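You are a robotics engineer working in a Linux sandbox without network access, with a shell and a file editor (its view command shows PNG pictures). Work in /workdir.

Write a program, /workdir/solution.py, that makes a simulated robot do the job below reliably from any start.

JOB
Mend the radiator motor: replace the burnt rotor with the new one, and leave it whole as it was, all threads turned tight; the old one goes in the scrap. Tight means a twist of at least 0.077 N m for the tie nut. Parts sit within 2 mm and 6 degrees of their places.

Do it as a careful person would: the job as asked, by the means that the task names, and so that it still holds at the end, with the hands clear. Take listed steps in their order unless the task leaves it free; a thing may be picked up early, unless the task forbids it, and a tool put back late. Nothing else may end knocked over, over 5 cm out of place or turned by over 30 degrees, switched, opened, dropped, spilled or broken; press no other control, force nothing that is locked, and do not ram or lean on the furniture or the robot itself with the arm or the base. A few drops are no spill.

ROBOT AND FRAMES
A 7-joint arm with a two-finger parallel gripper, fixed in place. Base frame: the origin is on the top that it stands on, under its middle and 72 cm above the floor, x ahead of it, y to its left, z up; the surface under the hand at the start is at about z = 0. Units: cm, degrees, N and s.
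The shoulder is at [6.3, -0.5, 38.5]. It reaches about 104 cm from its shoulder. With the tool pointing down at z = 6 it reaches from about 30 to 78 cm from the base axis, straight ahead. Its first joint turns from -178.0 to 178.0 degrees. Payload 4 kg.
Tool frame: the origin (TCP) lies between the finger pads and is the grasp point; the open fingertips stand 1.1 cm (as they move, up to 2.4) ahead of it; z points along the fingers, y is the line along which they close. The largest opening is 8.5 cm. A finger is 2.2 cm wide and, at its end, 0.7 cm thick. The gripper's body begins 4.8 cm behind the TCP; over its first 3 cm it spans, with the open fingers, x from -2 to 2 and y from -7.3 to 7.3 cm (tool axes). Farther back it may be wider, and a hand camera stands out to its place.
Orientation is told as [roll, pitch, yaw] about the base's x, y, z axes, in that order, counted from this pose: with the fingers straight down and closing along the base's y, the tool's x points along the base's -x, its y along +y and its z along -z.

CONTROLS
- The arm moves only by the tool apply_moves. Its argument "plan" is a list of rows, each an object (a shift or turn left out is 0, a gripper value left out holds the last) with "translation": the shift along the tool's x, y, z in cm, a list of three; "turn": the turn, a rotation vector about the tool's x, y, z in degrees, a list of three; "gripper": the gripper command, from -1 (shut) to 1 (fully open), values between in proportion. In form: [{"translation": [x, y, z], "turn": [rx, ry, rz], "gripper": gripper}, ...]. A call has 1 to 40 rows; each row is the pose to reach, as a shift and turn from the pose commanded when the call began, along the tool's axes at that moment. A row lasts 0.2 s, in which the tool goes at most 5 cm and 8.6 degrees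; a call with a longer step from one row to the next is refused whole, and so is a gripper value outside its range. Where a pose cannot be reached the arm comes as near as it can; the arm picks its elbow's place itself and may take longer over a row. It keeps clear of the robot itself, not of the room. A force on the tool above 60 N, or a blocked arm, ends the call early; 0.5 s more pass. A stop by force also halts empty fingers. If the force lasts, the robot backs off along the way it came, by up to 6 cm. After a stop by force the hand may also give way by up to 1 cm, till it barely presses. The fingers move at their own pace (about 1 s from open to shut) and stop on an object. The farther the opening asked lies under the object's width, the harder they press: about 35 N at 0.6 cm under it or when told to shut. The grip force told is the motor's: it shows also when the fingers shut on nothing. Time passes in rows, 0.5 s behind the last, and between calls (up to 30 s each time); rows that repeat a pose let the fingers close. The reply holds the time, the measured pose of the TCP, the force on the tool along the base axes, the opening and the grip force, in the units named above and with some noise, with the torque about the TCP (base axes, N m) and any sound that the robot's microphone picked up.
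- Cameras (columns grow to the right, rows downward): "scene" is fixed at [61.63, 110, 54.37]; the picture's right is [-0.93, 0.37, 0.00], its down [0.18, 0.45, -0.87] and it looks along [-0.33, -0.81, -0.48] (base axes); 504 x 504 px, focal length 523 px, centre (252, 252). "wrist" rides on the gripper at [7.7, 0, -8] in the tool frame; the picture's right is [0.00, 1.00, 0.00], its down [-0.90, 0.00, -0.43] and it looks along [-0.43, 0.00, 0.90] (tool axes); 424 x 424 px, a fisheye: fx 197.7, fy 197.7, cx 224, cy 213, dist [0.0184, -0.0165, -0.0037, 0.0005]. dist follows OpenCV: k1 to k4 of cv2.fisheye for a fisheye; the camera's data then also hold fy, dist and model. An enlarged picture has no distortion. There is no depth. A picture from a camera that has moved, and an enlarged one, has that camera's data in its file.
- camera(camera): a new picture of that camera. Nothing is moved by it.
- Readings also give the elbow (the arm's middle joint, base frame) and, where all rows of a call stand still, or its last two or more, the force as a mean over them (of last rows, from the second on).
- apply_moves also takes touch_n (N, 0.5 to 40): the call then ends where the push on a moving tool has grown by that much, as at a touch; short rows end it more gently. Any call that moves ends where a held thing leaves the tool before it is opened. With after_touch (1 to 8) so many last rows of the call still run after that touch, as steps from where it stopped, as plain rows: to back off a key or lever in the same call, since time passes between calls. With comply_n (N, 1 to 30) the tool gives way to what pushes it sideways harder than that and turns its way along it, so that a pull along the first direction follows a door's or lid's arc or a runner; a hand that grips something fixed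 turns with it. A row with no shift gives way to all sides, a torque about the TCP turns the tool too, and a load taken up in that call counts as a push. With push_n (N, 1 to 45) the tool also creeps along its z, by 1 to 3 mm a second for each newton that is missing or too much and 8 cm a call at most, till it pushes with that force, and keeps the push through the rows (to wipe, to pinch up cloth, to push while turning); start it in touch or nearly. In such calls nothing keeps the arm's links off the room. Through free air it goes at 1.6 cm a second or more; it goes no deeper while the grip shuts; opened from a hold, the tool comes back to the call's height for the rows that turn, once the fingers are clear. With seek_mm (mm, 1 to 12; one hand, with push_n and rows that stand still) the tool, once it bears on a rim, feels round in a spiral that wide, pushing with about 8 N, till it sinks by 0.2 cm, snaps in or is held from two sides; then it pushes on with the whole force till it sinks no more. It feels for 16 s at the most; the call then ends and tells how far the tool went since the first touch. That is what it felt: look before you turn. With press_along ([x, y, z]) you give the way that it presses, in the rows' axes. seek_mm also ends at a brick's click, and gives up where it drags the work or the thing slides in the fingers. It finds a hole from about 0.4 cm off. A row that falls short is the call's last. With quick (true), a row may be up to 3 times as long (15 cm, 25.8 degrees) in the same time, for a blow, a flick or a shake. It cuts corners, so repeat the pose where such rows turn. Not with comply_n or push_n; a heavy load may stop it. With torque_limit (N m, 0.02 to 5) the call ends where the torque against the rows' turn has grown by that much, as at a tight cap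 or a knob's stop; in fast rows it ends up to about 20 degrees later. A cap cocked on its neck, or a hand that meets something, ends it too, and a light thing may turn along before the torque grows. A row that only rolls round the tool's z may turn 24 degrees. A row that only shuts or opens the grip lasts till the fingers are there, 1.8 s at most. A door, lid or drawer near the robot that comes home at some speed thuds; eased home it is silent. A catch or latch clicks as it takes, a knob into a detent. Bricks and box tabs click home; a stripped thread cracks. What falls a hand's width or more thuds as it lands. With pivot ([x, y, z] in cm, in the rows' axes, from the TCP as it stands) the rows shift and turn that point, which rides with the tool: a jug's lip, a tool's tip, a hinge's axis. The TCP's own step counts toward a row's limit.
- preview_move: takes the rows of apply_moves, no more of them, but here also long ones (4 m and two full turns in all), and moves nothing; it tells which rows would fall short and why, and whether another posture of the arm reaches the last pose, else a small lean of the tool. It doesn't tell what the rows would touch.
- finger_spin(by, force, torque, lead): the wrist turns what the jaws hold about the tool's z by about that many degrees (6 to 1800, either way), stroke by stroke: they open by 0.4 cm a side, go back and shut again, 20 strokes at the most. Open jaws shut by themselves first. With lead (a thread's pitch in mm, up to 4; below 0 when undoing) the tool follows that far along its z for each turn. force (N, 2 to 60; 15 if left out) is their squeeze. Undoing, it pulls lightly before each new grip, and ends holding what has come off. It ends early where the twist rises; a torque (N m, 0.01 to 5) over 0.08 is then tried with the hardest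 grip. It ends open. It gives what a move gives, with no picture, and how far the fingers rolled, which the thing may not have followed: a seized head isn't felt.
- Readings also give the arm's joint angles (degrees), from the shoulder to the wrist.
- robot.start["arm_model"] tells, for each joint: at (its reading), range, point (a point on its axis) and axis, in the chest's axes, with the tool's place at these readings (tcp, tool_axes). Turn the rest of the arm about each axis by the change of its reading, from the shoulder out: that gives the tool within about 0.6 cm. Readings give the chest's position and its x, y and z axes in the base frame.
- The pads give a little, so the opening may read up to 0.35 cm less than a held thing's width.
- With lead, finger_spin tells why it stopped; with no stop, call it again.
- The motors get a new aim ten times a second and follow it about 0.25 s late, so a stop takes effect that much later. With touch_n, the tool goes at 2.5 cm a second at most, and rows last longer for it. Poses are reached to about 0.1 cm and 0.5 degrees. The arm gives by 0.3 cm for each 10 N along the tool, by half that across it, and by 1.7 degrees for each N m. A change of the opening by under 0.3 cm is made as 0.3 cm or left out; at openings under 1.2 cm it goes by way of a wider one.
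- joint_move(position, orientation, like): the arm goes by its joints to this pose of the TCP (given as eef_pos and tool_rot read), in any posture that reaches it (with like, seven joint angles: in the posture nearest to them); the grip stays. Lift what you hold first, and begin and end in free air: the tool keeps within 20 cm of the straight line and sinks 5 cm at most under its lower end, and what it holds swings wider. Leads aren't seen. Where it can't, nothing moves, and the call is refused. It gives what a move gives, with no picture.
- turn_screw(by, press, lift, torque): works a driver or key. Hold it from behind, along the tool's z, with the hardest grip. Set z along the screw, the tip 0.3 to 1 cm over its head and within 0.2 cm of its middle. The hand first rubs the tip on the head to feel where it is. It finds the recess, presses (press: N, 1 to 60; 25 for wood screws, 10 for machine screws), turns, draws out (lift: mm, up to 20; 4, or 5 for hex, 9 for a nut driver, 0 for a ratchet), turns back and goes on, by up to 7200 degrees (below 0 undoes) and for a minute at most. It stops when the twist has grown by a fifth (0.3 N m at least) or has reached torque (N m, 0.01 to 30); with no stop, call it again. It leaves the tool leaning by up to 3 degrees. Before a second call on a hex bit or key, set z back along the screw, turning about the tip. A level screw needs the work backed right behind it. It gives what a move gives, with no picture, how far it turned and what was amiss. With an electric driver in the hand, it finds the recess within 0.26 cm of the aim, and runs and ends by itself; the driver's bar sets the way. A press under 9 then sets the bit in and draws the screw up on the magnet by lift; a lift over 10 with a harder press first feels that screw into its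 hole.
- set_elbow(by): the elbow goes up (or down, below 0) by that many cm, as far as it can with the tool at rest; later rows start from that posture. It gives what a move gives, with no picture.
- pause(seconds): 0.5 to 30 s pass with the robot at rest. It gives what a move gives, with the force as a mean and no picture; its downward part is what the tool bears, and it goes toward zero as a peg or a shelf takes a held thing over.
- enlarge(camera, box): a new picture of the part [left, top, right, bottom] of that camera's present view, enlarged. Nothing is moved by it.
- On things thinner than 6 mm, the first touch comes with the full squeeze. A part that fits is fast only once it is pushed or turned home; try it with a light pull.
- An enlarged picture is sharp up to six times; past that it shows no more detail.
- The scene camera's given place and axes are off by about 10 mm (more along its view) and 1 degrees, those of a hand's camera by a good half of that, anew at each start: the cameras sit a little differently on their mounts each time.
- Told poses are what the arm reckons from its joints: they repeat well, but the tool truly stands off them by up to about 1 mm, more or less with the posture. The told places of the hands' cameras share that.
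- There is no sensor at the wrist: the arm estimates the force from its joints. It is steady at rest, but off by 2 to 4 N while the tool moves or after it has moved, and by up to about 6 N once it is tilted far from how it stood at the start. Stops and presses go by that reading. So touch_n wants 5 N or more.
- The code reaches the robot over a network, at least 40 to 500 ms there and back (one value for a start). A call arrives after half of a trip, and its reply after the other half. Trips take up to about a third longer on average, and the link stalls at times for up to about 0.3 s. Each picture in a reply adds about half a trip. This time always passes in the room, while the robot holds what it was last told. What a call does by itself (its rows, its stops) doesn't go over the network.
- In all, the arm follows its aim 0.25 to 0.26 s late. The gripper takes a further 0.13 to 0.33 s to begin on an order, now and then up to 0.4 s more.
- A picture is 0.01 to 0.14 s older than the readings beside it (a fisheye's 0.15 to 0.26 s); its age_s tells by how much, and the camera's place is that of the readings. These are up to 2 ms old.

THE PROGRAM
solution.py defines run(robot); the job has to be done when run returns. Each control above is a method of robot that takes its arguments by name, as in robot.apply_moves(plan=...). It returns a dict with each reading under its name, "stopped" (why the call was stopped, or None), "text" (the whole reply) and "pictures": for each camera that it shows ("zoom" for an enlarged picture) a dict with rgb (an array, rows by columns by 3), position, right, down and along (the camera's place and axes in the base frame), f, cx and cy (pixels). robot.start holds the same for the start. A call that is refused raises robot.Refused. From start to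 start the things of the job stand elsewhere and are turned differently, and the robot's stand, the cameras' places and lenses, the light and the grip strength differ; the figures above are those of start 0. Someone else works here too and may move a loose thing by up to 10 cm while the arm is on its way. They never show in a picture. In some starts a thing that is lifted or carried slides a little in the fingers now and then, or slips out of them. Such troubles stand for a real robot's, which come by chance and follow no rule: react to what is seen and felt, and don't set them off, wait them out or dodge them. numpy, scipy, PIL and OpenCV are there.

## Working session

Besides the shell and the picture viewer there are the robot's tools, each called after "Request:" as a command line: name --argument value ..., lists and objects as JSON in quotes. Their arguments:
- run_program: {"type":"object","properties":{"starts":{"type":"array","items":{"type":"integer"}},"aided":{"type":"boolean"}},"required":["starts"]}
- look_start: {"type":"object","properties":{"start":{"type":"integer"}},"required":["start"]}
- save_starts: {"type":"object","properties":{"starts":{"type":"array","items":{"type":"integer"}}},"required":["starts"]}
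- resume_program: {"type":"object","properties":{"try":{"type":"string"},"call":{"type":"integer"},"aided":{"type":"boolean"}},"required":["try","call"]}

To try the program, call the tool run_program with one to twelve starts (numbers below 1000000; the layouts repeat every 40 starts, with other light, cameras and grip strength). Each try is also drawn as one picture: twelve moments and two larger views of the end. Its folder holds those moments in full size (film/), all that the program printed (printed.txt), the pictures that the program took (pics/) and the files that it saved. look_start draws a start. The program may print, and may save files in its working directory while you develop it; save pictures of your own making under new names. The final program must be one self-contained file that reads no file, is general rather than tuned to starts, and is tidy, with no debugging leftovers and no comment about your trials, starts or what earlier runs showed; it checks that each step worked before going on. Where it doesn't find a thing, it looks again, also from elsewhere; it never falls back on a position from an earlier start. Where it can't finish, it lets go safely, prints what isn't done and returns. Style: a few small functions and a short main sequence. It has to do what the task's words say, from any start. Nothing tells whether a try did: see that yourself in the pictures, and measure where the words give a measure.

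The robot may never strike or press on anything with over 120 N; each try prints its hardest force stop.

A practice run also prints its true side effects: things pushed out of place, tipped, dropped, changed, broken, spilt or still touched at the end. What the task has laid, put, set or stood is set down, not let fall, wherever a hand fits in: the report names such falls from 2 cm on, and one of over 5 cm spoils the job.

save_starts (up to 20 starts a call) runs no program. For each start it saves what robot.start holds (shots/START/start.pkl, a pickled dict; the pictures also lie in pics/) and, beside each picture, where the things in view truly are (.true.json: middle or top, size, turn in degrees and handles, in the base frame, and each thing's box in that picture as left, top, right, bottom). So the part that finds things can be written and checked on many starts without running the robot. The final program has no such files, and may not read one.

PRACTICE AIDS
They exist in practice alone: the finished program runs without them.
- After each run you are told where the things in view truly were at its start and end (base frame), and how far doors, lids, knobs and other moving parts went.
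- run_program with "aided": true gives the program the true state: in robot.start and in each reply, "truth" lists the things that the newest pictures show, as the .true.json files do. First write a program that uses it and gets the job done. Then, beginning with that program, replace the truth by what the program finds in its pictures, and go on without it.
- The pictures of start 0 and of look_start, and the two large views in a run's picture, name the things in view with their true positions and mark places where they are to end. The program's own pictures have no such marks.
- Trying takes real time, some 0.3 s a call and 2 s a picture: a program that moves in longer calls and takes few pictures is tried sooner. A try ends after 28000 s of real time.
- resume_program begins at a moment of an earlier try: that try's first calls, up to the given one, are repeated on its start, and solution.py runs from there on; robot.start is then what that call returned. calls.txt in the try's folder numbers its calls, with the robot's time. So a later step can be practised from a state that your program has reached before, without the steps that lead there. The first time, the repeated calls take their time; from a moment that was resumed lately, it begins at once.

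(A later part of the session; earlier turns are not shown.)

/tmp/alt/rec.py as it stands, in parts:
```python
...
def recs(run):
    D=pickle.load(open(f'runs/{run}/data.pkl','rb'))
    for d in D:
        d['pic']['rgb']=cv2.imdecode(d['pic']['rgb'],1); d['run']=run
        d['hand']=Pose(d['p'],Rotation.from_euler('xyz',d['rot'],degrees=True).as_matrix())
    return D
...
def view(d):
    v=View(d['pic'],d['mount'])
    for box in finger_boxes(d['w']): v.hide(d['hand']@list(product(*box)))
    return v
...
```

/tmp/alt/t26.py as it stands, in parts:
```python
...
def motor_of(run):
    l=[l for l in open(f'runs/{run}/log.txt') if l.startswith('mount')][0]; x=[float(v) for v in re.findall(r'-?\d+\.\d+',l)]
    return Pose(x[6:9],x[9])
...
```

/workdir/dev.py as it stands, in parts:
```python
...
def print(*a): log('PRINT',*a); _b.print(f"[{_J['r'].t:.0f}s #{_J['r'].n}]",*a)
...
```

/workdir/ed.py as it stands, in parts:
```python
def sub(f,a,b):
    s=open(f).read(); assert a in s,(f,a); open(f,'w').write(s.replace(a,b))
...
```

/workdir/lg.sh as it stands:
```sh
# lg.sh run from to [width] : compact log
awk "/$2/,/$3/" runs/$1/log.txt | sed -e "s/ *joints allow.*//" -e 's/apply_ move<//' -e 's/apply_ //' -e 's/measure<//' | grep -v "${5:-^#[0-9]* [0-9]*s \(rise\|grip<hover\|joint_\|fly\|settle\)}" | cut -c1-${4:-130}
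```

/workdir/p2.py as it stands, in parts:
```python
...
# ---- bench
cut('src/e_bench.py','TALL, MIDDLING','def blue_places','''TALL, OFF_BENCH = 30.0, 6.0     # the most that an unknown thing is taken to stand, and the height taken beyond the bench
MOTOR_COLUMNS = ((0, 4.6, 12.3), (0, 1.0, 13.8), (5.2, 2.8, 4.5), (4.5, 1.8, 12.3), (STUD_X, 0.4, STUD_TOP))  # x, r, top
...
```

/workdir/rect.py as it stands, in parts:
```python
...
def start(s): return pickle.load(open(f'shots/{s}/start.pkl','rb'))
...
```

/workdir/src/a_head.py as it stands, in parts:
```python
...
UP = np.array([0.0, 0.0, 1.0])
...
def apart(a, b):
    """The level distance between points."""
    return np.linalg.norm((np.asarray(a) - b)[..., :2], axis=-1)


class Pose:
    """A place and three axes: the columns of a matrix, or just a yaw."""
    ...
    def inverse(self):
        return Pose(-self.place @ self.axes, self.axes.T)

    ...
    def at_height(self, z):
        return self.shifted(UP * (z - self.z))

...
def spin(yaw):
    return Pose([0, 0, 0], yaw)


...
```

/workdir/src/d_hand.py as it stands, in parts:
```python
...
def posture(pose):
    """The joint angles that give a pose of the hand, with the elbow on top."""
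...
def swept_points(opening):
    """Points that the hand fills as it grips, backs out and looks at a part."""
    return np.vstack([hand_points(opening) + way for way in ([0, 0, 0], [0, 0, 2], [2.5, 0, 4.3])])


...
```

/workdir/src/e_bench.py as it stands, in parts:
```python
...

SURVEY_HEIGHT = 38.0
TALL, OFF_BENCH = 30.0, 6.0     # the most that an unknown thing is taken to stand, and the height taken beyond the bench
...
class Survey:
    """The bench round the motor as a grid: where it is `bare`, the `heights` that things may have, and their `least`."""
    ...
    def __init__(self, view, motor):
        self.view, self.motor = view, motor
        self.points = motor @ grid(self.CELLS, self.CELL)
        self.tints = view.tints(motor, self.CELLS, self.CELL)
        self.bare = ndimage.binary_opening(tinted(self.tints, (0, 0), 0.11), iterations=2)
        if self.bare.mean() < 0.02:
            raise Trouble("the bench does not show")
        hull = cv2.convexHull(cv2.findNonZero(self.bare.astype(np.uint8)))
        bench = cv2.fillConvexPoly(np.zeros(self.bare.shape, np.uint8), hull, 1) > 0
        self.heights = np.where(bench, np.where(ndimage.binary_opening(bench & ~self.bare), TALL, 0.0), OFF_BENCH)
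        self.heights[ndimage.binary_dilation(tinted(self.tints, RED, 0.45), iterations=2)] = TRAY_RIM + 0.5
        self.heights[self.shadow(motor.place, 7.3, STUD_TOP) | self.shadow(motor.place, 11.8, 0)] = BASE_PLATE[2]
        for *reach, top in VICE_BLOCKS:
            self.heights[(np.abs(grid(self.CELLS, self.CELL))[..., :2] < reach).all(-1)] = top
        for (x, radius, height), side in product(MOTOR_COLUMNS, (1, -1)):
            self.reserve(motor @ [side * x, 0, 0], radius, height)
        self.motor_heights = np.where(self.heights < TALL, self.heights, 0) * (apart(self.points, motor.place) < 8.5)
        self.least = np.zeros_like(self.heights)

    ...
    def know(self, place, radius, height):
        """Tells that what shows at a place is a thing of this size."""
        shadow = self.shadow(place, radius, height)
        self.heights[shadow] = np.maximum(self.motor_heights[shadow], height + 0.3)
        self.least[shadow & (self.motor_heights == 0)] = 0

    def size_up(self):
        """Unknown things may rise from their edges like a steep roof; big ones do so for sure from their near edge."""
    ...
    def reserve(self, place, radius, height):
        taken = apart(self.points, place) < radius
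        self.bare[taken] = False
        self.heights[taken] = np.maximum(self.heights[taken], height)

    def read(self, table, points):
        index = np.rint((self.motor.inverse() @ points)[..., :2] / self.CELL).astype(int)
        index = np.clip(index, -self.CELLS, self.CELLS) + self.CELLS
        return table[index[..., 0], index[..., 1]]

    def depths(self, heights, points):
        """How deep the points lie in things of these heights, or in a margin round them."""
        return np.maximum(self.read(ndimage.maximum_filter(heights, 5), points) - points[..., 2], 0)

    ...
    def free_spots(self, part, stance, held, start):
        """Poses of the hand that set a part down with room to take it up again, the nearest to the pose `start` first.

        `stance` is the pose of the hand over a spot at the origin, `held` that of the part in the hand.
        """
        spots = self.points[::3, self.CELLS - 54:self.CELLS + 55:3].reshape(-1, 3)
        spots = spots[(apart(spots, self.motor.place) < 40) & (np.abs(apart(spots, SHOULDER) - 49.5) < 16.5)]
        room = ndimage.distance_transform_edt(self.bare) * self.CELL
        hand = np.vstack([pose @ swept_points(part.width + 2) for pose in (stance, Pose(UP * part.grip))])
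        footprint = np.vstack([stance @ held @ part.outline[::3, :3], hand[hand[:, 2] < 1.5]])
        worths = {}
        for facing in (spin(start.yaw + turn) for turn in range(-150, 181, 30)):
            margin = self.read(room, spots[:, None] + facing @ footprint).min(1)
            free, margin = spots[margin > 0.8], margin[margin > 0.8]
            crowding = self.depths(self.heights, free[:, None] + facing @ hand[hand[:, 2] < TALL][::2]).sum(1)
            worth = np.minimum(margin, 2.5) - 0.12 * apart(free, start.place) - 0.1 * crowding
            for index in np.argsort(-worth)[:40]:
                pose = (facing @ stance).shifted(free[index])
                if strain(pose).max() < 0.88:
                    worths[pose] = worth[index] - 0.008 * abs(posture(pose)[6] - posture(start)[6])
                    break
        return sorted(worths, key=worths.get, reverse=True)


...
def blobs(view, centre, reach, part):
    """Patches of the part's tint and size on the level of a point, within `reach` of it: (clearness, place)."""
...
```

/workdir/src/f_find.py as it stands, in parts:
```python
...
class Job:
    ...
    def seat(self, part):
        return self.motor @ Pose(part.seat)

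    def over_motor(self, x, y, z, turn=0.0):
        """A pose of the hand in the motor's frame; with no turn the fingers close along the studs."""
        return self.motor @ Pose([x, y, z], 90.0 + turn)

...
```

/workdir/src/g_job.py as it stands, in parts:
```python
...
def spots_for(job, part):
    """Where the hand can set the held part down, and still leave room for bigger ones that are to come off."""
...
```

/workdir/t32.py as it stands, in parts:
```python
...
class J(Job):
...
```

Request:
run_program --starts '[2001,14001,16018,18031,20030,22033,24035,26013,28014,30005,32006,34007]'

```text
start 2001: the program ran to its end; ended at 1574 s after 462 calls; force stops 0; side effects: none; picture: runs/036_start2001/film.png
truly, at the start (base frame, cm): new rotor middle [28.0, 29.0, 5.5], turned 125.0 degrees; brush plate middle [28.0, 54.0, 10.1], turned 90.0 degrees; end cover middle [28.0, 54.0, 11.7], turned 90.0 degrees; tie nut middle [28.0, 48.3, 12.8], turned 90.0 degrees; tie nut middle [28.0, 59.7, 12.8], turned 90.0 degrees; scrap top [32.0, 78.0, 0.4], turned 90.0 degrees; old pulley middle [28.0, 29.0, 1.7], turned 125.0 degrees
truly, at the end (base frame, cm): brush plate middle [28.1, 54.1, 10.1], turned 90.0 degrees; end cover middle [28.1, 54.0, 11.6], turned 90.0 degrees; tie nut middle [28.0, 48.3, 12.8], turned -55.0 degrees; tie nut middle [28.0, 59.7, 12.8], turned -62.0 degrees; burnt rotor middle [33.1, 78.1, 4.0], turned 134.0 degrees; scrap top [32.0, 78.0, 0.4], turned 90.0 degrees; old pulley middle [28.0, 29.0, 1.7], turned 125.0 degrees; leaflet middle [-8.7, 44.2, 13.3], turned 92.0 degrees; scrap tray middle [32.0, 78.0, 2.0], turned 90.0 degrees; old pulley middle [11.0, 81.0, 1.7], turned 90.0 degrees
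[1574s #462] The motor is mended.

start 14001: the program ran to its end; ended at 1415 s after 458 calls; force stops 0; side effects: none; picture: runs/036_start14001/film.png
truly, at the start (base frame, cm): new rotor middle [28.0, 29.0, 5.5], turned 125.0 degrees; brush plate middle [28.0, 54.0, 10.1], turned 90.0 degrees; end cover middle [28.0, 54.0, 11.7], turned 90.0 degrees; tie nut middle [28.0, 48.3, 12.8], turned 90.0 degrees; tie nut middle [28.0, 59.7, 12.8], turned 90.0 degrees; scrap top [32.0, 78.0, 0.4], turned 90.0 degrees
truly, at the end (base frame, cm): brush plate middle [28.1, 54.0, 10.1], turned 90.0 degrees; end cover middle [28.1, 54.0, 11.6], turned 90.0 degrees; tie nut middle [28.0, 48.3, 12.8], turned -54.0 degrees; tie nut middle [28.0, 59.7, 12.8], turned -62.0 degrees; burnt rotor middle [32.4, 78.5, 4.0], turned 137.0 degrees; scrap top [32.0, 78.0, 0.4], turned 90.0 degrees; old pulley middle [28.0, 29.0, 1.7], turned 125.0 degrees; leaflet middle [-8.7, 44.2, 13.3], turned 92.0 degrees; scrap tray middle [32.0, 78.0, 2.0], turned 90.0 degrees; old pulley middle [11.0, 81.0, 1.7], turned 90.0 degrees
[1415s #458] The motor is mended.

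start 16018: the program ran to its end; ended at 2066 s after 1754 calls; force stops 0; side effects: fm cover on the floor; picture: runs/036_start16018/film.png
truly, at the start (base frame, cm): new rotor middle [24.3, 35.8, 5.5], turned 72.0 degrees; brush plate middle [23.0, 54.0, 10.1], turned 90.0 degrees; end cover middle [23.0, 54.0, 11.7], turned 90.0 degrees; tie nut middle [23.0, 48.3, 12.8], turned 90.0 degrees; tie nut middle [23.0, 59.7, 12.8], turned 90.0 degrees; scrap top [27.0, 78.0, 0.4], turned 90.0 degrees; leaflet middle [-2.0, 48.9, 13.3], turned 72.0 degrees
truly, at the end (base frame, cm): new rotor middle [23.0, 54.0, 7.1], turned 63.0 degrees; brush plate middle [23.0, 54.1, 10.1], turned 90.0 degrees; white spacer middle [23.0, 54.0, 11.3], turned 99.0 degrees; end cover middle [78.8, 56.5, -69.9], turned -130.0 degrees; tie nut middle [35.0, 52.6, 0.5], turned 40.0 degrees; tie nut middle [35.1, 58.7, 0.5], turned -40.0 degrees; burnt rotor middle [27.9, 78.3, 4.0], turned 132.0 degrees; scrap top [27.0, 78.0, 0.4], turned 90.0 degrees; old pulley middle [24.3, 35.8, 1.7], turned 72.0 degrees; scrap tray middle [27.0, 78.0, 2.0], turned 90.0 degrees
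[596s #152] park: the end cover has left the fingers
[705s #281] park: the end cover was not found within reach
[788s #400] park: the end cover was not found within reach
[899s #533] park: the end cover was not found within reach
[991s #652] park: the end cover was not found within reach
[1099s #775] park: the end cover was not found within reach
[1130s #794] park: the spacer has left the fingers
[1516s #1098] fit: the end cover was not found within reach
[1627s #1232] fit: the end cover was not found within reach
[1730s #1358] fit: the end cover was not found within reach
[1844s #1493] fit: the end cover was not found within reach
[1961s #1624] fit: the end cover was not found within reach
[2063s #1752] fit: the end cover was not found within reach
[2066s #1754] Not done: fit end cover, screw_on first tie nut, screw_on second tie nut

start 18031: the program ran to its end; ended at 1471 s after 526 calls; force stops 0; side effects: none; picture: runs/036_start18031/film.png
truly, at the start (base frame, cm): new rotor middle [35.0, 7.5, 5.5], turned 14.0 degrees; brush plate middle [58.0, 18.4, 10.1], turned 45.0 degrees; end cover middle [58.0, 18.4, 11.7], turned 45.0 degrees; tie nut middle [54.0, 14.4, 12.8], turned 45.0 degrees; tie nut middle [62.0, 22.4, 12.8], turned 45.0 degrees; scrap top [77.8, 32.5, 0.4], turned 45.0 degrees; leaflet middle [32.3, 33.2, 13.3], turned 45.0 degrees
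truly, at the end (base frame, cm): brush plate middle [58.0, 18.4, 10.1], turned 45.0 degrees; end cover middle [58.0, 18.4, 11.6], turned 45.0 degrees; tie nut middle [54.0, 14.4, 12.8], turned 137.0 degrees; tie nut middle [62.0, 22.4, 12.8], turned -166.0 degrees; burnt rotor middle [79.2, 32.6, 4.0], turned 76.0 degrees; scrap top [77.8, 32.5, 0.4], turned 45.0 degrees; old pulley middle [35.0, 7.5, 1.7], turned 14.0 degrees; leaflet middle [32.3, 33.2, 13.3], turned 45.0 degrees; scrap tray middle [77.8, 32.5, 2.0], turned 45.0 degrees; old pulley middle [65.1, 49.5, 1.7], turned 45.0 degrees
[1471s #526] The motor is mended.

start 20030: the program ran to its end; ended at 1523 s after 536 calls; force stops 0; side effects: none; picture: runs/036_start20030/film.png
truly, at the start (base frame, cm): new rotor middle [20.3, 30.7, 5.5], turned 107.0 degrees; brush plate middle [23.0, 49.0, 10.1], turned 90.0 degrees; end cover middle [23.0, 49.0, 11.7], turned 90.0 degrees; tie nut middle [23.0, 43.3, 12.8], turned 90.0 degrees; tie nut middle [23.0, 54.7, 12.8], turned 90.0 degrees; scrap top [27.0, 73.0, 0.4], turned 90.0 degrees; old pulley middle [20.3, 30.7, 1.7], turned 107.0 degrees
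truly, at the end (base frame, cm): brush plate middle [23.0, 49.0, 10.1], turned 90.0 degrees; end cover middle [23.0, 49.0, 11.6], turned 90.0 degrees; tie nut middle [23.0, 43.3, 12.8], turned 122.0 degrees; tie nut middle [23.0, 54.7, 12.8], turned -64.0 degrees; burnt rotor middle [27.8, 73.7, 4.0], turned 119.0 degrees; scrap top [27.0, 73.0, 0.4], turned 90.0 degrees; old pulley middle [20.3, 30.7, 1.7], turned 107.0 degrees; leaflet middle [-4.0, 44.7, 13.3], turned 82.0 degrees; scrap tray middle [27.0, 73.0, 2.0], turned 90.0 degrees; old pulley middle [6.0, 76.0, 1.7], turned 90.0 degrees
[549s #128] park: the second tie nut has left the fingers
[666s #197] park: the spacer has left the fingers
[1523s #536] The motor is mended.

start 22033: the program ran to its end; ended at 1631 s after 485 calls; force stops 0; side effects: none; picture: runs/036_start22033/film.png
truly, at the start (base frame, cm): new rotor middle [10.9, 33.0, 5.5], turned 87.0 degrees; brush plate middle [23.0, 54.0, 10.1], turned 90.0 degrees; end cover middle [23.0, 54.0, 11.7], turned 90.0 degrees; tie nut middle [23.0, 48.3, 12.8], turned 90.0 degrees; tie nut middle [23.0, 59.7, 12.8], turned 90.0 degrees; scrap top [27.0, 78.0, 0.4], turned 90.0 degrees; old pulley middle [10.9, 33.0, 1.7], turned 87.0 degrees
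truly, at the end (base frame, cm): brush plate middle [23.0, 54.0, 10.1], turned 90.0 degrees; end cover middle [23.1, 54.0, 11.6], turned 90.0 degrees; tie nut middle [23.0, 48.3, 12.8], turned -175.0 degrees; tie nut middle [23.0, 59.7, 12.8], turned -62.0 degrees; burnt rotor middle [27.9, 78.2, 4.0], turned 133.0 degrees; scrap top [27.0, 78.0, 0.4], turned 90.0 degrees; old pulley middle [10.9, 33.0, 1.7], turned 87.0 degrees; leaflet middle [-10.3, 50.2, 13.3], turned 87.0 degrees; scrap tray middle [27.0, 78.0, 2.0], turned 90.0 degrees; old pulley middle [6.0, 81.0, 1.7], turned 90.0 degrees
[298s #68] park: the first tie nut has left the fingers
[1631s #484] The motor is mended.

start 24035: the program ran to its end; ended at 1456 s after 465 calls; force stops 0; side effects: none; picture: runs/036_start24035/film.png
truly, at the start (base frame, cm): new rotor middle [22.4, 23.2, 5.5], turned 63.0 degrees; brush plate middle [23.0, 44.0, 10.1], turned 90.0 degrees; end cover middle [23.0, 44.0, 11.7], turned 90.0 degrees; tie nut middle [23.0, 38.3, 12.8], turned 90.0 degrees; tie nut middle [23.0, 49.7, 12.8], turned 90.0 degrees; scrap top [27.0, 68.0, 0.4], turned 90.0 degrees; leaflet middle [-2.7, 44.4, 13.3], turned 100.0 degrees; old pulley middle [6.1, 71.2, 1.7], turned 89.0 degrees
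truly, at the end (base frame, cm): brush plate middle [23.0, 44.0, 10.1], turned 90.0 degrees; end cover middle [23.1, 44.0, 11.6], turned 90.0 degrees; tie nut middle [23.0, 38.3, 12.8], turned 62.0 degrees; tie nut middle [23.0, 49.7, 12.8], turned -63.0 degrees; burnt rotor middle [29.2, 68.7, 4.0], turned 106.0 degrees; scrap top [27.0, 68.0, 0.4], turned 90.0 degrees; old pulley middle [22.4, 23.2, 1.7], turned 63.0 degrees; leaflet middle [-2.7, 44.4, 13.3], turned 100.0 degrees; scrap tray middle [27.0, 68.0, 2.0], turned 90.0 degrees; old pulley middle [6.1, 71.2, 1.7], turned 89.0 degrees
[1456s #465] The motor is mended.

start 26013: the program ran to its end; ended at 1641 s after 562 calls; force stops 0; side effects: none; picture: runs/036_start26013/film.png
truly, at the start (base frame, cm): new rotor middle [70.5, 11.0, 5.5], turned 161.0 degrees; brush plate middle [51.0, 23.0, 10.1], turned 180.0 degrees; end cover middle [51.0, 23.0, 11.7], turned 180.0 degrees; tie nut middle [56.7, 23.0, 12.8], turned 180.0 degrees; tie nut middle [45.3, 23.0, 12.8], turned 180.0 degrees; scrap top [27.0, 27.0, 0.4], turned 180.0 degrees; scrap tray middle [27.0, 27.0, 2.0], turned 180.0 degrees; old pulley middle [24.0, 6.0, 1.7], turned 180.0 degrees
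truly, at the end (base frame, cm): brush plate middle [51.0, 23.0, 10.1], turned 180.0 degrees; end cover middle [51.0, 23.0, 11.6], turned 180.0 degrees; tie nut middle [56.7, 23.0, 12.8], turned -29.0 degrees; tie nut middle [45.3, 23.0, 12.8], turned 27.0 degrees; burnt rotor middle [26.4, 29.2, 4.2], turned -176.0 degrees; scrap top [27.0, 27.0, 0.4], turned 180.0 degrees; old pulley middle [70.5, 11.0, 1.7], turned 161.0 degrees; leaflet middle [47.3, -12.3, 13.3], turned -178.0 degrees; scrap tray middle [27.0, 27.0, 2.0], turned 180.0 degrees; old pulley middle [24.0, 6.0, 1.7], turned 180.0 degrees
[1008s #373] screw_on: the first tie nut has left the fingers
[1641s #562] The motor is mended.

start 28014: the program ran to its end; ended at 1447 s after 473 calls; force stops 0; side effects: none; picture: runs/036_start28014/film.png
truly, at the start (base frame, cm): new rotor middle [34.7, 23.3, 5.5], turned 65.0 degrees; brush plate middle [33.0, 44.0, 10.1], turned 90.0 degrees; end cover middle [33.0, 44.0, 11.7], turned 90.0 degrees; tie nut middle [33.0, 38.3, 12.8], turned 90.0 degrees; tie nut middle [33.0, 49.7, 12.8], turned 90.0 degrees; scrap top [37.0, 68.0, 0.4], turned 90.0 degrees; leaflet middle [-5.0, 44.8, 13.3], turned 87.0 degrees; old pulley middle [16.0, 71.0, 1.7], turned 90.0 degrees
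truly, at the end (base frame, cm): brush plate middle [33.0, 43.9, 10.1], turned 90.0 degrees; end cover middle [33.0, 44.0, 11.6], turned 90.0 degrees; tie nut middle [33.0, 38.3, 12.8], turned -117.0 degrees; tie nut middle [33.0, 49.7, 12.8], turned -123.0 degrees; burnt rotor middle [38.1, 67.6, 4.0], turned 107.0 degrees; scrap top [37.0, 68.0, 0.4], turned 90.0 degrees; old pulley middle [34.7, 23.3, 1.7], turned 65.0 degrees; scrap tray middle [37.0, 68.0, 2.0], turned 90.0 degrees; leaflet middle [-5.0, 44.8, 13.3], turned 87.0 degrees; old pulley middle [16.0, 71.0, 1.7], turned 90.0 degrees
[1447s #473] The motor is mended.

start 30005: the program ran to its end; ended at 1594 s after 463 calls; force stops 0; side effects: none; picture: runs/036_start30005/film.png
truly, at the start (base frame, cm): new rotor middle [36.4, 13.8, 5.5], turned 79.0 degrees; brush plate middle [50.9, 25.5, 10.1], turned 45.0 degrees; end cover middle [50.9, 25.5, 11.7], turned 45.0 degrees; tie nut middle [46.9, 21.4, 12.8], turned 45.0 degrees; tie nut middle [54.9, 29.5, 12.8], turned 45.0 degrees; scrap top [70.7, 39.6, 0.4], turned 45.0 degrees; old pulley middle [36.4, 13.8, 1.7], turned 79.0 degrees
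truly, at the end (base frame, cm): brush plate middle [50.9, 25.5, 10.1], turned 45.0 degrees; end cover middle [50.9, 25.5, 11.6], turned 45.0 degrees; tie nut middle [46.9, 21.4, 12.8], turned 20.0 degrees; tie nut middle [54.9, 29.5, 12.8], turned -109.0 degrees; burnt rotor middle [71.5, 38.8, 4.0], turned 73.0 degrees; scrap top [70.7, 39.6, 0.4], turned 45.0 degrees; old pulley middle [36.4, 13.8, 1.7], turned 79.0 degrees; leaflet middle [20.6, 43.9, 13.3], turned 41.0 degrees; scrap tray middle [70.7, 39.6, 2.0], turned 45.0 degrees; old pulley middle [58.0, 56.6, 1.7], turned 45.0 degrees
[1593s #463] The motor is mended.

start 32006: the program ran to its end; ended at 1421 s after 464 calls; force stops 0; side effects: none; picture: runs/036_start32006/film.png
truly, at the start (base frame, cm): new rotor middle [36.7, -9.4, 5.5], turned -20.0 degrees; brush plate middle [54.0, -18.0, 10.1], turned 0.0 degrees; end cover middle [54.0, -18.0, 11.7], turned 0.0 degrees; tie nut middle [48.3, -18.0, 12.8], turned 0.0 degrees; tie nut middle [59.7, -18.0, 12.8], turned 0.0 degrees; scrap top [78.0, -22.0, 0.4], turned 0.0 degrees; leaflet middle [42.0, 9.8, 13.3], turned -3.0 degrees; old pulley middle [36.7, -9.4, 1.7], turned -20.0 degrees
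truly, at the end (base frame, cm): brush plate middle [54.0, -18.0, 10.1], turned 0.0 degrees; end cover middle [54.0, -17.9, 11.6], turned 0.0 degrees; tie nut middle [48.3, -18.0, 12.8], turned -29.0 degrees; tie nut middle [59.7, -18.0, 12.8], turned 147.0 degrees; burnt rotor middle [78.8, -22.6, 4.0], turned 31.0 degrees; scrap top [78.0, -22.0, 0.4], turned 0.0 degrees; old pulley middle [36.7, -9.4, 1.7], turned -20.0 degrees; leaflet middle [42.0, 9.8, 13.3], turned -3.0 degrees; scrap tray middle [78.0, -22.0, 2.0], turned 0.0 degrees; old pulley middle [81.0, -1.0, 1.7], turned 0.0 degrees
[1421s #464] The motor is mended.

start 34007: the program ran to its end; ended at 1480 s after 464 calls; force stops 0; side effects: none; picture: runs/036_start34007/film.png
truly, at the start (base frame, cm): new rotor middle [31.5, 19.0, 5.5], turned 50.0 degrees; brush plate middle [43.8, 32.5, 10.1], turned 45.0 degrees; end cover middle [43.8, 32.5, 11.7], turned 45.0 degrees; tie nut middle [39.8, 28.5, 12.8], turned 45.0 degrees; tie nut middle [47.9, 36.6, 12.8], turned 45.0 degrees; scrap top [63.6, 46.7, 0.4], turned 45.0 degrees; old pulley middle [31.5, 19.0, 1.7], turned 50.0 degrees; leaflet middle [20.0, 48.2, 13.3], turned 34.0 degrees; scrap tray middle [63.6, 46.7, 2.0], turned 45.0 degrees
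truly, at the end (base frame, cm): brush plate middle [43.9, 32.6, 10.1], turned 45.0 degrees; end cover middle [43.9, 32.6, 11.6], turned 45.0 degrees; tie nut middle [39.8, 28.5, 12.8], turned 15.0 degrees; tie nut middle [47.9, 36.6, 12.8], turned 10.0 degrees; burnt rotor middle [64.3, 45.9, 4.0], turned 73.0 degrees; scrap top [63.6, 46.7, 0.4], turned 45.0 degrees; old pulley middle [31.5, 19.0, 1.7], turned 50.0 degrees; leaflet middle [20.0, 48.2, 13.3], turned 34.0 degrees; scrap tray middle [63.6, 46.7, 2.0], turned 45.0 degrees; old pulley middle [50.9, 63.6, 1.7], turned 45.0 degrees
[1480s #464] The motor is mended.
```

```bash
cd /workdir; sh lg.sh 036_start16018 "===== park end cover" "left the fingers" 170 "^xxxx" | tail -9; for d in 036_start16018 036_start20030 036_start22033 036_start26013; do echo "== $d"; grep -B2 "PRINT.*left the fingers" runs/$d/log.txt | cut -c1-125; awk '/left the fingers/{f=1} f&&/RECOG/&&$0~/fit 0\.[6-9]/{print; f=0}' runs/$d/log.txt | cut -c1-100; done; echo; grep -h -B3 "PRINT.*cover has left the fingers" runs/0{22,24,27,28,30}*/log.txt | grep "^#" | cut -c1-120
```

```text
   RECOG end cover fit 0.87 m[-0.00 -0.01 9.57] y-0.1 t0.5 end cover
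#145 585s grip<straddle<take_hold m[0.01 2.56 19.76] y90.2 t0.2 F[0 1 -2] w4.65 q[0 -74] 
#146 587s approach<straddle m[0.00 -0.01 17.12] y90.2 t0.2 F[1 -0 -2] w4.65 q[0 -72] 
#147 589s approach<straddle m[-0.05 0.05 14.85] y90.2 t0.1 F[0 0 -2] w4.65 q[0 -72] 
#148 591s grip<take_hold<pick m[-0.05 0.05 14.87] y89.8 t0.2 F[1 1 -2] w3.0 q[0 -72] 
#149 593s pick<park m[-0.02 0.02 19.18] y89.8 t0.2 F[-1 0 -3] w3.0 q[0 -72] 
#151 594s follow<carry m[-0.01 0.10 19.72] y89.8 t0.2 F[-0 0 -3] w3.0 q[1 -72] 
#152 596s follow<carry m[-10.97 -10.58 19.71] y63.6 t0.9 F[0 -0 -3] w0.0 q[6 -78] stopped in row 5: the held thing left the tool; the commanded pose is now the measured o
PRINT park: the end cover has left the fingers
== 036_start16018
#151 594s apply_ move<follow<carry m[-0.01 0.10 19.72] y89.8 t0.2 F[-0 0 -3] w3.0 q[1 -72] 
#152 596s apply_ move<follow<carry m[-10.97 -10.58 19.71] y63.6 t0.9 F[0 -0 -3] w0.0 q[6 -78] stopped in row 5: the held thin
PRINT park: the end cover has left the fingers
--
#793 1128s apply_ move<follow<carry m[-7.58 -10.81 5.09] y89.9 t0.0 F[1 2 -2] w1.8 q[0 -59] 
#794 1130s apply_ move<lower<set_aside m[-7.57 -10.81 3.42] y89.9 t0.1 F[1 2 -3] w0.0 q[0 -59] stopped in row 5: the held thi
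PRINT park: the spacer has left the fingers
   RECOG spacer fit 0.89 m[-0.01 -0.03 10.85] y-0.0 t0.0 white spacer
   RECOG spacer fit 0.85 m[-7.48 -10.81 -0.03] y-0.1 t0.0 white spacer
== 036_start20030
#127 547s apply_ move<follow<carry m[-4.81 -5.93 17.04] y-80.9 t0.4 F[-1 -1 1] w1.2 q[-5 123] 
#128 549s apply_ move<follow<carry m[-4.51 -8.25 17.10] y-116.2 t0.3 F[-1 -0 1] w0.0 q[5 97] stopped in row 5: the held thing
PRINT park: the second tie nut has left the fingers
--
#196 665s apply_ move<follow<carry m[-0.01 -0.03 17.08] y90.0 t0.1 F[-1 1 2] w1.8 q[0 -70] 
#197 666s apply_ move<follow<carry m[-8.87 12.01 17.12] y90.1 t0.1 F[-0 -1 0] w0.0 q[1 -82] stopped in row 5: the held thing 
PRINT park: the spacer has left the fingers
   RECOG second tie nut fit 0.81 m[-4.51 -7.62 -0.04] y166.5 t0.0 tie nut
   RECOG spacer fit 0.74 m[-10.33 12.48 -0.21] y0.1 t0.0 white spacer
== 036_start22033
#67 296s apply_ move<follow<carry m[5.12 -6.05 17.09] y-101.0 t0.2 F[-2 0 -2] w1.19 q[6 104] 
#68 298s apply_ move<follow<carry m[4.79 -9.03 17.06] y-146.0 t0.4 F[-0 0 -1] w0.0 q[16 66] stopped in row 7: the held thing 
PRINT park: the first tie nut has left the fingers
   RECOG first tie nut fit 0.89 m[4.54 -9.12 0.03] y123.0 t0.0 tie nut
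== 036_start26013
#372 1006s apply_ move<follow<carry m[5.61 -12.14 17.11] y59.2 t0.0 F[-2 -1 2] w1.22 q[-1 16] 
#373 1008s apply_ move<follow<carry m[5.74 -0.37 17.04] y89.1 t0.4 F[-3 0 1] w0.0 q[-10 49] stopped in row 4: the held thing 
PRINT screw_on: the first tie nut has left the fingers
   RECOG first tie nut fit 0.83 m[5.78 -5.25 0.56] y-13.0 t0.0 tie nut

#363 903s apply_ grip<pick<insert m[14.10 11.60 5.43] y59.9 t1.2 F[-1 -0 4] w3.01 q[2 -113] 
#364 904s apply_ move<pick<insert m[14.06 11.64 5.76] y59.9 t1.2 F[-3 0 -2] w3.01 q[2 -113] 
#366 905s apply_ move<follow<carry m[13.98 11.65 19.31] y59.9 t1.2 F[-1 2 -2] w0.0 q[2 -113] stopped in row 4: the held 
#345 957s apply_ grip<pick<insert m[-14.85 10.45 5.35] y90.2 t0.7 F[0 -1 0] w3.01 q[-1 79] 
#346 958s apply_ move<pick<insert m[-14.81 10.47 5.76] y90.2 t0.7 F[-2 -0 -2] w3.01 q[-1 79] 
#348 960s apply_ move<follow<carry m[-14.84 10.37 17.60] y90.2 t0.7 F[-0 1 0] w0.0 q[-0 79] stopped in row 4: the held t
#341 886s apply_ grip<take_hold<pick m[-16.11 -8.36 5.38] y63.6 t0.8 F[-0 0 1] w2.99 q[1 -78] 
#342 886s apply_ move<pick<pick_squarely m[-16.16 -8.35 5.82] y63.5 t0.9 F[2 1 -1] w2.99 q[1 -78] 
#344 888s apply_ move<follow<carry m[-16.09 -8.37 18.53] y63.5 t0.9 F[0 -0 0] w0.0 q[-0 -78] stopped in row 4: the held 
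#337 937s apply_ grip<take_hold<pick m[14.00 10.84 5.42] y60.0 t0.9 F[-0 -1 0] w3.0 q[-1 42] 
#338 938s apply_ move<pick<pick_squarely m[14.02 10.83 5.83] y60.0 t0.9 F[-0 -1 -3] w3.0 q[-1 42] 
#340 939s apply_ move<follow<carry m[14.01 10.85 15.96] y60.0 t1.1 F[0 1 -1] w0.0 q[0 41] stopped in row 3: the held thi
#144 630s apply_ move<approach<straddle m[0.04 0.00 14.87] y89.9 t0.1 F[-0 1 1] w4.64 q[-0 63] 
#145 632s apply_ grip<take_hold<pick m[0.04 0.00 14.87] y89.9 t0.1 F[-0 1 2] w2.99 q[-0 63] 
#146 634s apply_ move<pick<park m[0.05 -0.01 19.26] y89.9 t0.1 F[-2 1 1] w0.0 q[-1 63] stopped in row 10: the held thing
#160 660s apply_ move<pick<park m[0.01 0.16 19.19] y89.9 t0.1 F[-0 1 -1] w2.99 q[0 64] 
#162 662s apply_ move<follow<carry m[0.02 0.12 19.70] y89.9 t0.1 F[-1 0 -1] w2.99 q[0 64] 
#163 664s apply_ move<follow<carry m[10.48 14.37 19.67] y89.9 t0.5 F[0 1 2] w0.0 q[-1 74] stopped in row 6: the held thi
```

```bash
cd /workdir && for d in runs/033_* runs/035_* runs/036_*; do awk -v d=${d#runs/} 'BEGIN{printf "%-16s",d} /===== park/{f=1} f&&/let_go<set_aside/{match($0,/m\[[^]]*\] y[-0-9.]*/); s=substr($0,RSTART+2,RLENGTH-2); split(s,a," "); printf " (%4.0f,%4.0f y%4.0f)",a[1],a[2],substr(a[4],2); f=0} END{print ""}' $d/log.txt; done
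```

```text
033_start40      (  13,   7 y-152) ( -14,   0 y-142) ( -14, -12 y  60) (  10, -10 y  90) (   1, -12 y  90)
033_start53      (   6, -11 y  88) (  -5, -12 y  39) (  -0,  16 y  60) (   1, -14 y  90) ( -16,  -1 y  30)
033_start55      (   8, -12 y-160) (  -3, -12 y-160) (  13,  13 y  90) (   2,  13 y 150) (  -0, -13 y  90)
033_start56      (   6, -11 y  89) ( -15,  -4 y  39) (  -2,  16 y  90) (  -5, -11 y  90) (  13,  13 y  90)
033_start59      (  13,   7 y-161) ( -11, -11 y -91) ( -15,  11 y  90) (  10, -10 y 120) (  -0, -13 y  90)
033_start61      (  13,   7 y 178) (  -5, -12 y-151) ( -16,  -8 y  60) (   3, -11 y  90) (  -8,  13 y  90)
033_start66      (   7, -12 y-150) ( -14,   5 y-151) (  -0,  16 y  90) (  -5, -11 y  90) (  14,  12 y  90)
033_start71      (   4, -12 y-160) ( -14,   4 y-150) ( -16,  -8 y  60) (  -5, -11 y  90) (  14,  12 y  90)
033_start77      (   6, -12 y-161) ( -14,   2 y-150) (  12,  13 y  90) (  -0, -12 y  90) ( -16,  -8 y  60)
033_start79      (  15,   4 y  69) (  -8,  12 y  48) (   7, -13 y 120) (  -2,  13 y  60) ( -11, -13 y  90)
035_start10024   (  10, -11 y-152) ( -14,   7 y-131) ( -14, -12 y  90) (  15,   7 y 120) (   1, -12 y  90)
035_start1004    (  12,  12 y  50) ( -11,  11 y  30) (  15, -10 y 120) ( -12,   5 y   0) ( -15, -10 y  60)
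035_start11027   (  13,   8 y-160) ( -12,   7 y 180) ( -12, -12 y  90) (  12, -11 y  30) (   2, -13 y  90)
035_start12034   (   6, -12 y  58) (  -9, -12 y  28) (   1,  16 y  90) (  -2, -12 y  90) ( -12,  13 y  60)
035_start2001    (   2, -12 y-170) ( -14,   1 y-150) (  -0,  16 y  90) (  -5, -11 y  90) (  -6,  14 y  90)
035_start3002    (   6, -12 y  59) ( -12,  -8 y  29) (  -8,  14 y  90) (  -5, -11 y  90) (  14,  12 y  90)
035_start4009    (   6, -12 y-131) (  -2, -13 y -61) ( -14, -12 y  90) (  12, -13 y  60) (  15,  12 y 150)
035_start5010    (   6, -12 y 169) ( -14,  -6 y 179) (  -8,  14 y  90) (  -5, -11 y  90) (   7,  14 y 120)
035_start6012    (  14,  10 y  58) ( -12,  -8 y  39) ( -15,  11 y  90) (  10, -10 y 120) (  -0, -13 y  90)
035_start7017    (  13,   8 y-160) (  -9, -12 y 180) ( -15,  11 y  90) ( -15,   2 y  90) (  -0, -13 y  90)
035_start8020    (   6, -12 y 178) (  -3, -12 y-141) ( -15, -11 y  60) ( -10,  11 y  90) (  14,  12 y  90)
035_start9023    (   6, -12 y  58) ( -14,   6 y  28) (  -4,  16 y  90) (  -4, -11 y  90) (  13,  13 y  90)
036_start14001   (   2, -12 y-141) ( -14, -10 y-151) (  -0,  16 y  90) (  -5, -11 y  90) ( -15,  11 y  90)
036_start16018   (   5, -12 y-160) (  -1, -12 y-140) ( -12, -14 y  90) ( -10,  13 y  90)
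036_start18031   (   4, -12 y 169) ( -14,   2 y-151) ( -16,  -8 y  60) (   3, -11 y  90) (  14,  12 y  90)
036_start2001    (   2, -12 y-142) ( -14,   1 y-150) (  -0,  16 y  90) (  -4, -11 y  90) ( -13,  12 y  90)
036_start20030   (  13,   7 y-150) (  10, -10 y 106) ( -15, -11 y  60) (  -6,  12 y 170) (  -0, -12 y  90)
036_start22033   (   3, -15 y  93) ( -14,   1 y-150) (  -6,  14 y 120) (  -5, -11 y  90) (   7,  14 y 120)
036_start24035   (   8, -12 y-151) (  -3, -12 y-142) ( -15, -11 y  60) (   3, -13 y  60) (  15,  11 y  90)
036_start26013   (   6, -12 y  59) ( -15,  -0 y  40) (  -3,  16 y  90) (  -4, -11 y  90) (  13,  13 y  90)
036_start28014   (   6, -12 y 169) ( -14,   8 y 169) (  -4,  16 y 120) (  -4, -11 y  90) (   8,  14 y 120)
036_start30005   (   6, -12 y 179) ( -12,  -8 y-170) (  -6,  14 y 120) (  -5, -11 y  90) (   7,  14 y 120)
036_start32006   (   6, -12 y 179) (  -3, -12 y-141) ( -16,  -8 y  60) (  -6,  12 y  60) (  14,  12 y  90)
036_start34007   (  13,   8 y-132) (  -3, -12 y-150) ( -14,  12 y  90) (   3, -11 y  90) ( -14, -12 y  90)
```

```bash
cd /workdir && cp -r src src_036 && python - <<'E'
from ed import *
e='src/e_bench.py'
sub(e,"""        self.heights = np.where(bench, np.where(""","""        self.from_edge = ndimage.distance_transform_edt(bench) * self.CELL
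        self.heights = np.where(bench, np.where(""")
sub(e,"""            worth = np.minimum(margin, 2.5) - 0.12 * apart(free, start.place) - 0.1 * crowding
""","""            worth = (np.minimum(margin, 2.5) + EDGE_K * np.minimum(self.read(self.from_edge, free), 16)
                     - 0.12 * apart(free, start.place) - 0.1 * crowding)
""")
sub(e,"SURVEY_HEIGHT = 38.0","EDGE_K = 0\nSURVEY_HEIGHT = 38.0")
E
cat > t41.py <<'E'
from t32 import *
import rec, sys
from multiprocessing import Pool
def one(a):
    run,K=a; rec.__dict__['EDGE_K']=K
    d=[d for d in recs(run) if d['who'].startswith('look<take_survey')][0]; m=motor_of(run); j=J(m); v=view(d)
    for p in j.parts[:-1]: p.pose=j.seat(p)
    r=j.parts[-1]; out=[]
    for k,part in enumerate(j.parts[:5]):
        s=j.survey=Survey(v,m)
        for _,p in blobs(v,m@r.middle,40,r)[:1]: r.pose=Pose(p).at_height(0); s.know(p,4.8,11)
        for o in j.parts[:k]:
            for q in (o.pose@o.outline[::2,:3]): s.reserve(q,0.7,o.height+0.3)
            s.reserve(o.pose.place,min(o.radius,4.6),o.height+0.3)
        s.size_up()
        j.hand.aim=j.over_motor(part.seat[0],0,17, (-np.sign(posture(j.over_motor(0,0,22))[6])*(200 if k<2 else 0))); part.held=Pose(UP*part.grip).inverse()@spin(-90)
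        S=spots_for(j,part)
        if not S: out.append('NONE'); part.pose=m@Pose([0,-15,0]); part.held=None; continue
        part.pose=S[0]@part.held; part.held=None; q=m.inverse()@part.pose
        f=S[0]@swept_points(part.width+2)
        out.append(f"({q.place[0]:3.0f},{q.place[1]:3.0f} c{s.depths(s.heights,f).sum():3.0f})")
    return f"{int(run.split('start')[1])%40:2d} K{K} "+' '.join(out)
if __name__=='__main__':
    R={}
    for r in sorted(glob.glob('runs/03[0356]_*')): R[int(r.split('start')[1])%40]=r[5:]
    with Pool(8) as P:
        for l in P.map(one,[(R[k],float(K)) for k in sorted(R) for K in sys.argv[1:]]): print(l)
E
nproc; time OMP_NUM_THREADS=1 python t41.py 0 0.2 > /tmp/o.txt; paste - - < /tmp/o.txt
```

```text
2
 0 K0.0 ( 12,-13 c  0) (-14,  0 c 11) (-14,-12 c  0) ( 14,  8 c  0) (  1,-13 c  0)	 0 K0.2 ( 13,  7 c  0) (-14,  0 c 11) (-16,-10 c  0) ( 19, 10 c  0) ( -0,-13 c  0)
 1 K0.0 (  2,-12 c  0) (-15, -5 c  0) ( -6, 14 c  0) ( -5,-11 c  0) (  9, 14 c  0)	 1 K0.2 (-14,  6 c  0) (-15, -5 c  0) ( -6, 14 c  0) (-18, 13 c  0) (  9, 14 c  0)
 2 K0.0 (  6,-12 c  0) (-15,  5 c  2) ( -8, 14 c  0) ( -4,-11 c  0) ( 14, 12 c  0)	 2 K0.2 (  3, 13 c  0) (-15,  5 c  2) ( -8, 14 c  0) (-17, 11 c  0) ( 14, 12 c  0)
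 3 K0.0 ( 14,  8 c  0) (-11,-11 c  0) (-15, 11 c  0) ( 10,-11 c  0) ( -0,-13 c  0)	 3 K0.2 ( 14,  8 c  0) (-14, -6 c  1) (-15, 11 c  0) ( -4, 13 c  9) ( -0,-13 c  0)
 4 K0.0 ( 12, 10 c  0) ( -5,-11 c 12) ( 15,-10 c  0) (-11, 11 c  3) (-16,-10 c  0)	 4 K0.2 (  3,-12 c  7) ( -5,-11 c 12) ( 15,-10 c  0) (-12,  5 c  0) (-16,-10 c  0)
 5 K0.0 ( 10,-11 c  0) (-12,-10 c  0) ( -6, 14 c  0) (  3,-11 c  1) (  9, 14 c  0)	 5 K0.2 ( 14,  6 c  0) (-16, 18 c  0) ( -6, 14 c  0) (  3,-11 c  1) (  9, 14 c  0)
 6 K0.0 ( 10,-11 c  0) ( -5,-12 c  0) (-16, -8 c  0) (  3,-11 c  1) ( 14, 12 c  0)	 6 K0.2 ( -5, 12 c  0) (-10,-11 c  0) ( 14, 12 c  0) (  1, 13 c  5) (-18, -4 c  0)
 7 K0.0 ( 15,  7 c  1) ( -0,-12 c  0) (-14, 12 c  0) (  7,-11 c  0) (-14,-12 c  0)	 7 K0.2 ( 13, -2 c  3) ( -4, 11 c  5) (-14, 12 c  0) (  3,-11 c  1) ( 15, 10 c  0)
 8 K0.0 ( 10,-11 c  0) ( -6,-11 c  0) ( 14, 12 c  0) (  3,-11 c  1) (-16,  2 c  1)	 8 K0.2 (  4, 11 c  1) ( -6,-11 c  0) (-16,  1 c  0) (  3,-11 c  1) ( 15, 11 c  0)
 9 K0.0 ( 10,-11 c  0) (-11, 10 c  5) (-12,-12 c  0) (  3,-11 c  1) ( 15, 12 c  0)	 9 K0.2 ( 13,  2 c  3) (-11,-11 c  0) ( 15, 12 c  0) (  3,-11 c  1) (-17, 11 c  5)
10 K0.0 (  6,-12 c  0) (-15, -4 c  0) ( -4, 16 c  0) ( -4,-11 c  0) ( 10, 14 c  0)	10 K0.2 ( 13,  4 c  0) (-15, -0 c  0) ( -4, 16 c  0) (-15, -5 c  0) ( 10, 14 c  0)
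11 K0.0 ( 10, 10 c  0) ( -5,-13 c  0) (  1, 16 c  0) (  3,-11 c  1) (-14, 12 c  0)	11 K0.2 ( 10, 10 c  0) (-15,  1 c  8) (  1, 16 c  0) ( 14, 13 c  0) (-14, 12 c  0)
12 K0.0 ( 14,  8 c  0) (-11,-11 c  0) (-15, 11 c  0) ( 10,-10 c  0) ( -0,-12 c  0)	12 K0.2 (-14, -4 c  0) ( -8,-11 c  0) (-15, 11 c  0) ( -5, 12 c  8) ( 14, 10 c  0)
13 K0.0 ( 10,-12 c  0) (-15,  0 c  0) (  7, 14 c  0) (  3,-11 c  1) ( -8, 16 c  0)	13 K0.2 ( 14,  6 c  0) (-15,  0 c  0) (  7, 14 c  0) (-15, -5 c  0) ( -8, 16 c  0)
14 K0.0 (  8,-11 c  0) (-14,  8 c  2) ( -4, 16 c  0) ( -4,-11 c  0) ( 10, 14 c  0)	14 K0.2 ( 14,  6 c  0) (-14,  8 c  2) ( -4, 16 c  0) (  3,-11 c  1) ( 10, 14 c  0)
15 K0.0 (  8,-11 c  0) ( -0,-12 c  0) ( 12, 13 c  0) (  4,-16 c  0) (-14,-12 c  0)	15 K0.2 ( 16,  6 c  0) (  2, 12 c  1) ( 12, 13 c  0) (  3,-11 c  1) (-14,-12 c  0)
16 K0.0 ( 10,-12 c  0) (-15, -4 c  0) ( -6, 14 c  0) (  3,-11 c  1) (  9, 14 c  0)	16 K0.2 ( 14,  6 c  0) (-15, -4 c  0) ( -6, 14 c  0) (-12,  8 c  0) (  9, 14 c  0)
17 K0.0 (  8,-11 c  0) (  1,-12 c  0) (-15, 11 c  0) ( 14,  8 c  0) (-11,-12 c  0)	17 K0.2 ( 13,  8 c  0) (-14, -0 c  8) (-15, 11 c  0) (  3,-11 c  1) (-11,-12 c  0)
18 K0.0 (  4,-12 c  0) ( -2,-13 c  1) (-14,-12 c  0) (  3,-16 c  1) (-15, 11 c  0)	18 K0.2 (  4,-12 c  0) (-30, -7 c  0) (-15, 11 c  0) ( -3,-11 c  1) (-14,-12 c  0)
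19 K0.0 ( 15,  7 c  1) (  7,-12 c  0) (-15, 11 c  0) (  9, 11 c  4) ( -5,-13 c  0)	19 K0.2 ( -4, 12 c  3) ( -5,-12 c  0) (-15, 11 c  0) (  3,-11 c  1) ( 15, 10 c  0)
20 K0.0 (  8,-11 c  0) ( -3,-13 c  0) (-15,-11 c  0) (  2,-12 c  7) ( 14, 12 c  0)	20 K0.2 (  4, 11 c  1) ( -9, 11 c  3) ( 15, 11 c  0) (  3,-11 c  1) (-15,-11 c  1)
21 K0.0 ( 14,  7 c  0) ( -0,-12 c  0) (-16, -8 c  0) (  7,-11 c  0) ( -8, 13 c  0)	21 K0.2 ( 14,  7 c  0) (  7, 12 c  0) ( -8, 13 c  0) ( 14, 12 c  0) (-17, -6 c  0)
23 K0.0 (  6,-12 c  0) (-15,  5 c  0) ( -4, 16 c  0) ( -4,-11 c  0) ( 12, 13 c  0)	23 K0.2 (-12, 10 c  0) (-15,  5 c  0) ( -4, 16 c  0) (-18, 12 c  0) ( 12, 13 c  0)
24 K0.0 ( 14,  6 c  1) (-11,  8 c  0) (-14,-12 c  0) (-16, 11 c  1) (  2,-12 c  0)	24 K0.2 ( 14,  6 c  1) ( -0,-12 c  0) (-16, 10 c  0) (  7,-11 c  0) (-14,-12 c  0)
26 K0.0 (  9,-11 c  0) (-15,  6 c  0) ( -6, 14 c  0) ( -5,-11 c  0) (  9, 14 c  0)	26 K0.2 ( 16,  7 c  0) (-15,  6 c  0) ( -6, 14 c  0) (  3,-11 c  1) (  9, 14 c  0)
27 K0.0 ( 14,  7 c  2) (-14,  5 c  8) (-12,-12 c  0) (-10, 10 c  0) (  3,-13 c  0)	27 K0.2 (  8,-11 c  0) (-14,  5 c  8) ( 14, 10 c  0) (-10, 10 c  0) (-12,-12 c  3)
30 K0.0 (  9,-11 c  0) ( -3,-13 c  0) (-15,-11 c  0) (  9, 11 c  0) (-11, 12 c  0)	30 K0.2 ( 14,  8 c  0) ( -5,-12 c  0) (-11, 12 c  0) (  8, 11 c  4) (-16,-10 c  1)
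31 K0.0 (  6,-12 c  0) ( -9, 10 c  0) (-17, -5 c  0) ( -5,-11 c  0) ( 14, 12 c  0)	31 K0.2 ( -9, 10 c  0) ( -4, 13 c  0) ( 14, 12 c  0) (  3, 14 c  3) (-18, -2 c  0)
33 K0.0 (  4,-12 c  0) (-15, -4 c  0) ( -6, 14 c  0) ( -5,-11 c  0) (  9, 14 c  0)	33 K0.2 (-15,  0 c  0) (-16, -5 c  0) ( -6, 14 c  0) (-22,  0 c  0) (  9, 14 c  0)
34 K0.0 (  6,-12 c  0) (-15,  2 c  0) ( -6, 14 c  0) ( -5,-11 c  0) (  9, 14 c  0)	34 K0.2 ( 14,  6 c  0) (-15,  2 c  0) ( -6, 14 c  0) (-14,  8 c  0) (  9, 14 c  0)
35 K0.0 ( 10,-11 c  0) ( -3,-13 c  0) (-15,-11 c  0) (  3,-11 c  1) ( 15, 11 c  0)	35 K0.2 (  4, 11 c  2) (-12,  5 c 10) ( 15, 11 c  0) (-10, 10 c  2) (-15,-11 c  0)
37 K0.0 (  6,-12 c  0) (-15,  1 c  1) (-15,-11 c  0) ( -2,-12 c  0) ( 13, 13 c  0)	37 K0.2 (  2, 13 c  1) (-15,  1 c  1) ( 13, 13 c  0) (-15, -4 c  0) (-12, 12 c  0)
38 K0.0 ( 10,-12 c  0) ( -8,-11 c  0) (-16, -1 c  0) (  3,-11 c  1) ( 13, 12 c  0)	38 K0.2 ( -9, 11 c  1) ( -4, 13 c  0) (-16, -1 c  0) (  2, 13 c  8) ( 13, 12 c  0)
39 K0.0 ( 15,  4 c  0) ( -8, 12 c  0) (  7,-13 c  0) (  9, 11 c  0) (-11,-13 c  0)	39 K0.2 ( 14,  2 c  0) (-14, -5 c  9) (  7,-13 c  0) ( 15,  7 c  0) (-11,-13 c  0)
real	2m54.619s
user	5m37.305s
sys	0m7.177s
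```

```bash
cd /workdir && sed -i 's/- 0.12 \* apart(free, start.place) - 0.1 \* crowding)/- 0.12 * apart(free, start.place) - 0.25 * crowding)/' src/e_bench.py && OMP_NUM_THREADS=1 python t41.py 0.12 0.2 > /tmp/o2.txt; cat > t42.py <<'E'
import re,sys,numpy as np
for f in sys.argv[1:]:
    R={}
    for l in open(f):
        K=l.split()[1]; R.setdefault(K,[]).append([[float(x) for x in m] for m in re.findall(r'\(\s*(-?\d+),\s*(-?\d+) c\s*(\d+)\)',l)])
    for K,v in R.items():
        a=np.array(v); d=np.linalg.norm(a[:,:,None,:2]-a[:,None,:,:2],axis=-1)+99*np.eye(5)
        print(f,K,'front share',np.round((a[...,1]<-8.5).mean(0),2),'crowd>3',np.round((a[...,2]>3).mean(0),2),'nearest pair',np.round(np.percentile(d.min((1,2)),[0,25,50]),1),'far',np.linalg.norm(a[...,:2],axis=-1).max().round())
E
python t42.py /tmp/o.txt /tmp/o2.txt
```

```text
/tmp/o.txt K0.0 front share [0.71 0.5  0.32 0.76 0.32] crowd>3 [0.   0.12 0.   0.06 0.  ] nearest pair [4.1 7.  7.1] far 19.0
/tmp/o.txt K0.2 front share [0.09 0.24 0.09 0.35 0.35] crowd>3 [0.03 0.24 0.   0.15 0.03] nearest pair [5.  5.5 6.9] far 31.0
/tmp/o2.txt K0.12 front share [0.26 0.47 0.09 0.56 0.41] crowd>3 [0.   0.12 0.   0.   0.  ] nearest pair [5.  6.5 7.9] far 31.0
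/tmp/o2.txt K0.2 front share [0.12 0.18 0.09 0.38 0.35] crowd>3 [0.   0.18 0.   0.09 0.  ] nearest pair [5.  5.8 7.1] far 35.0
```

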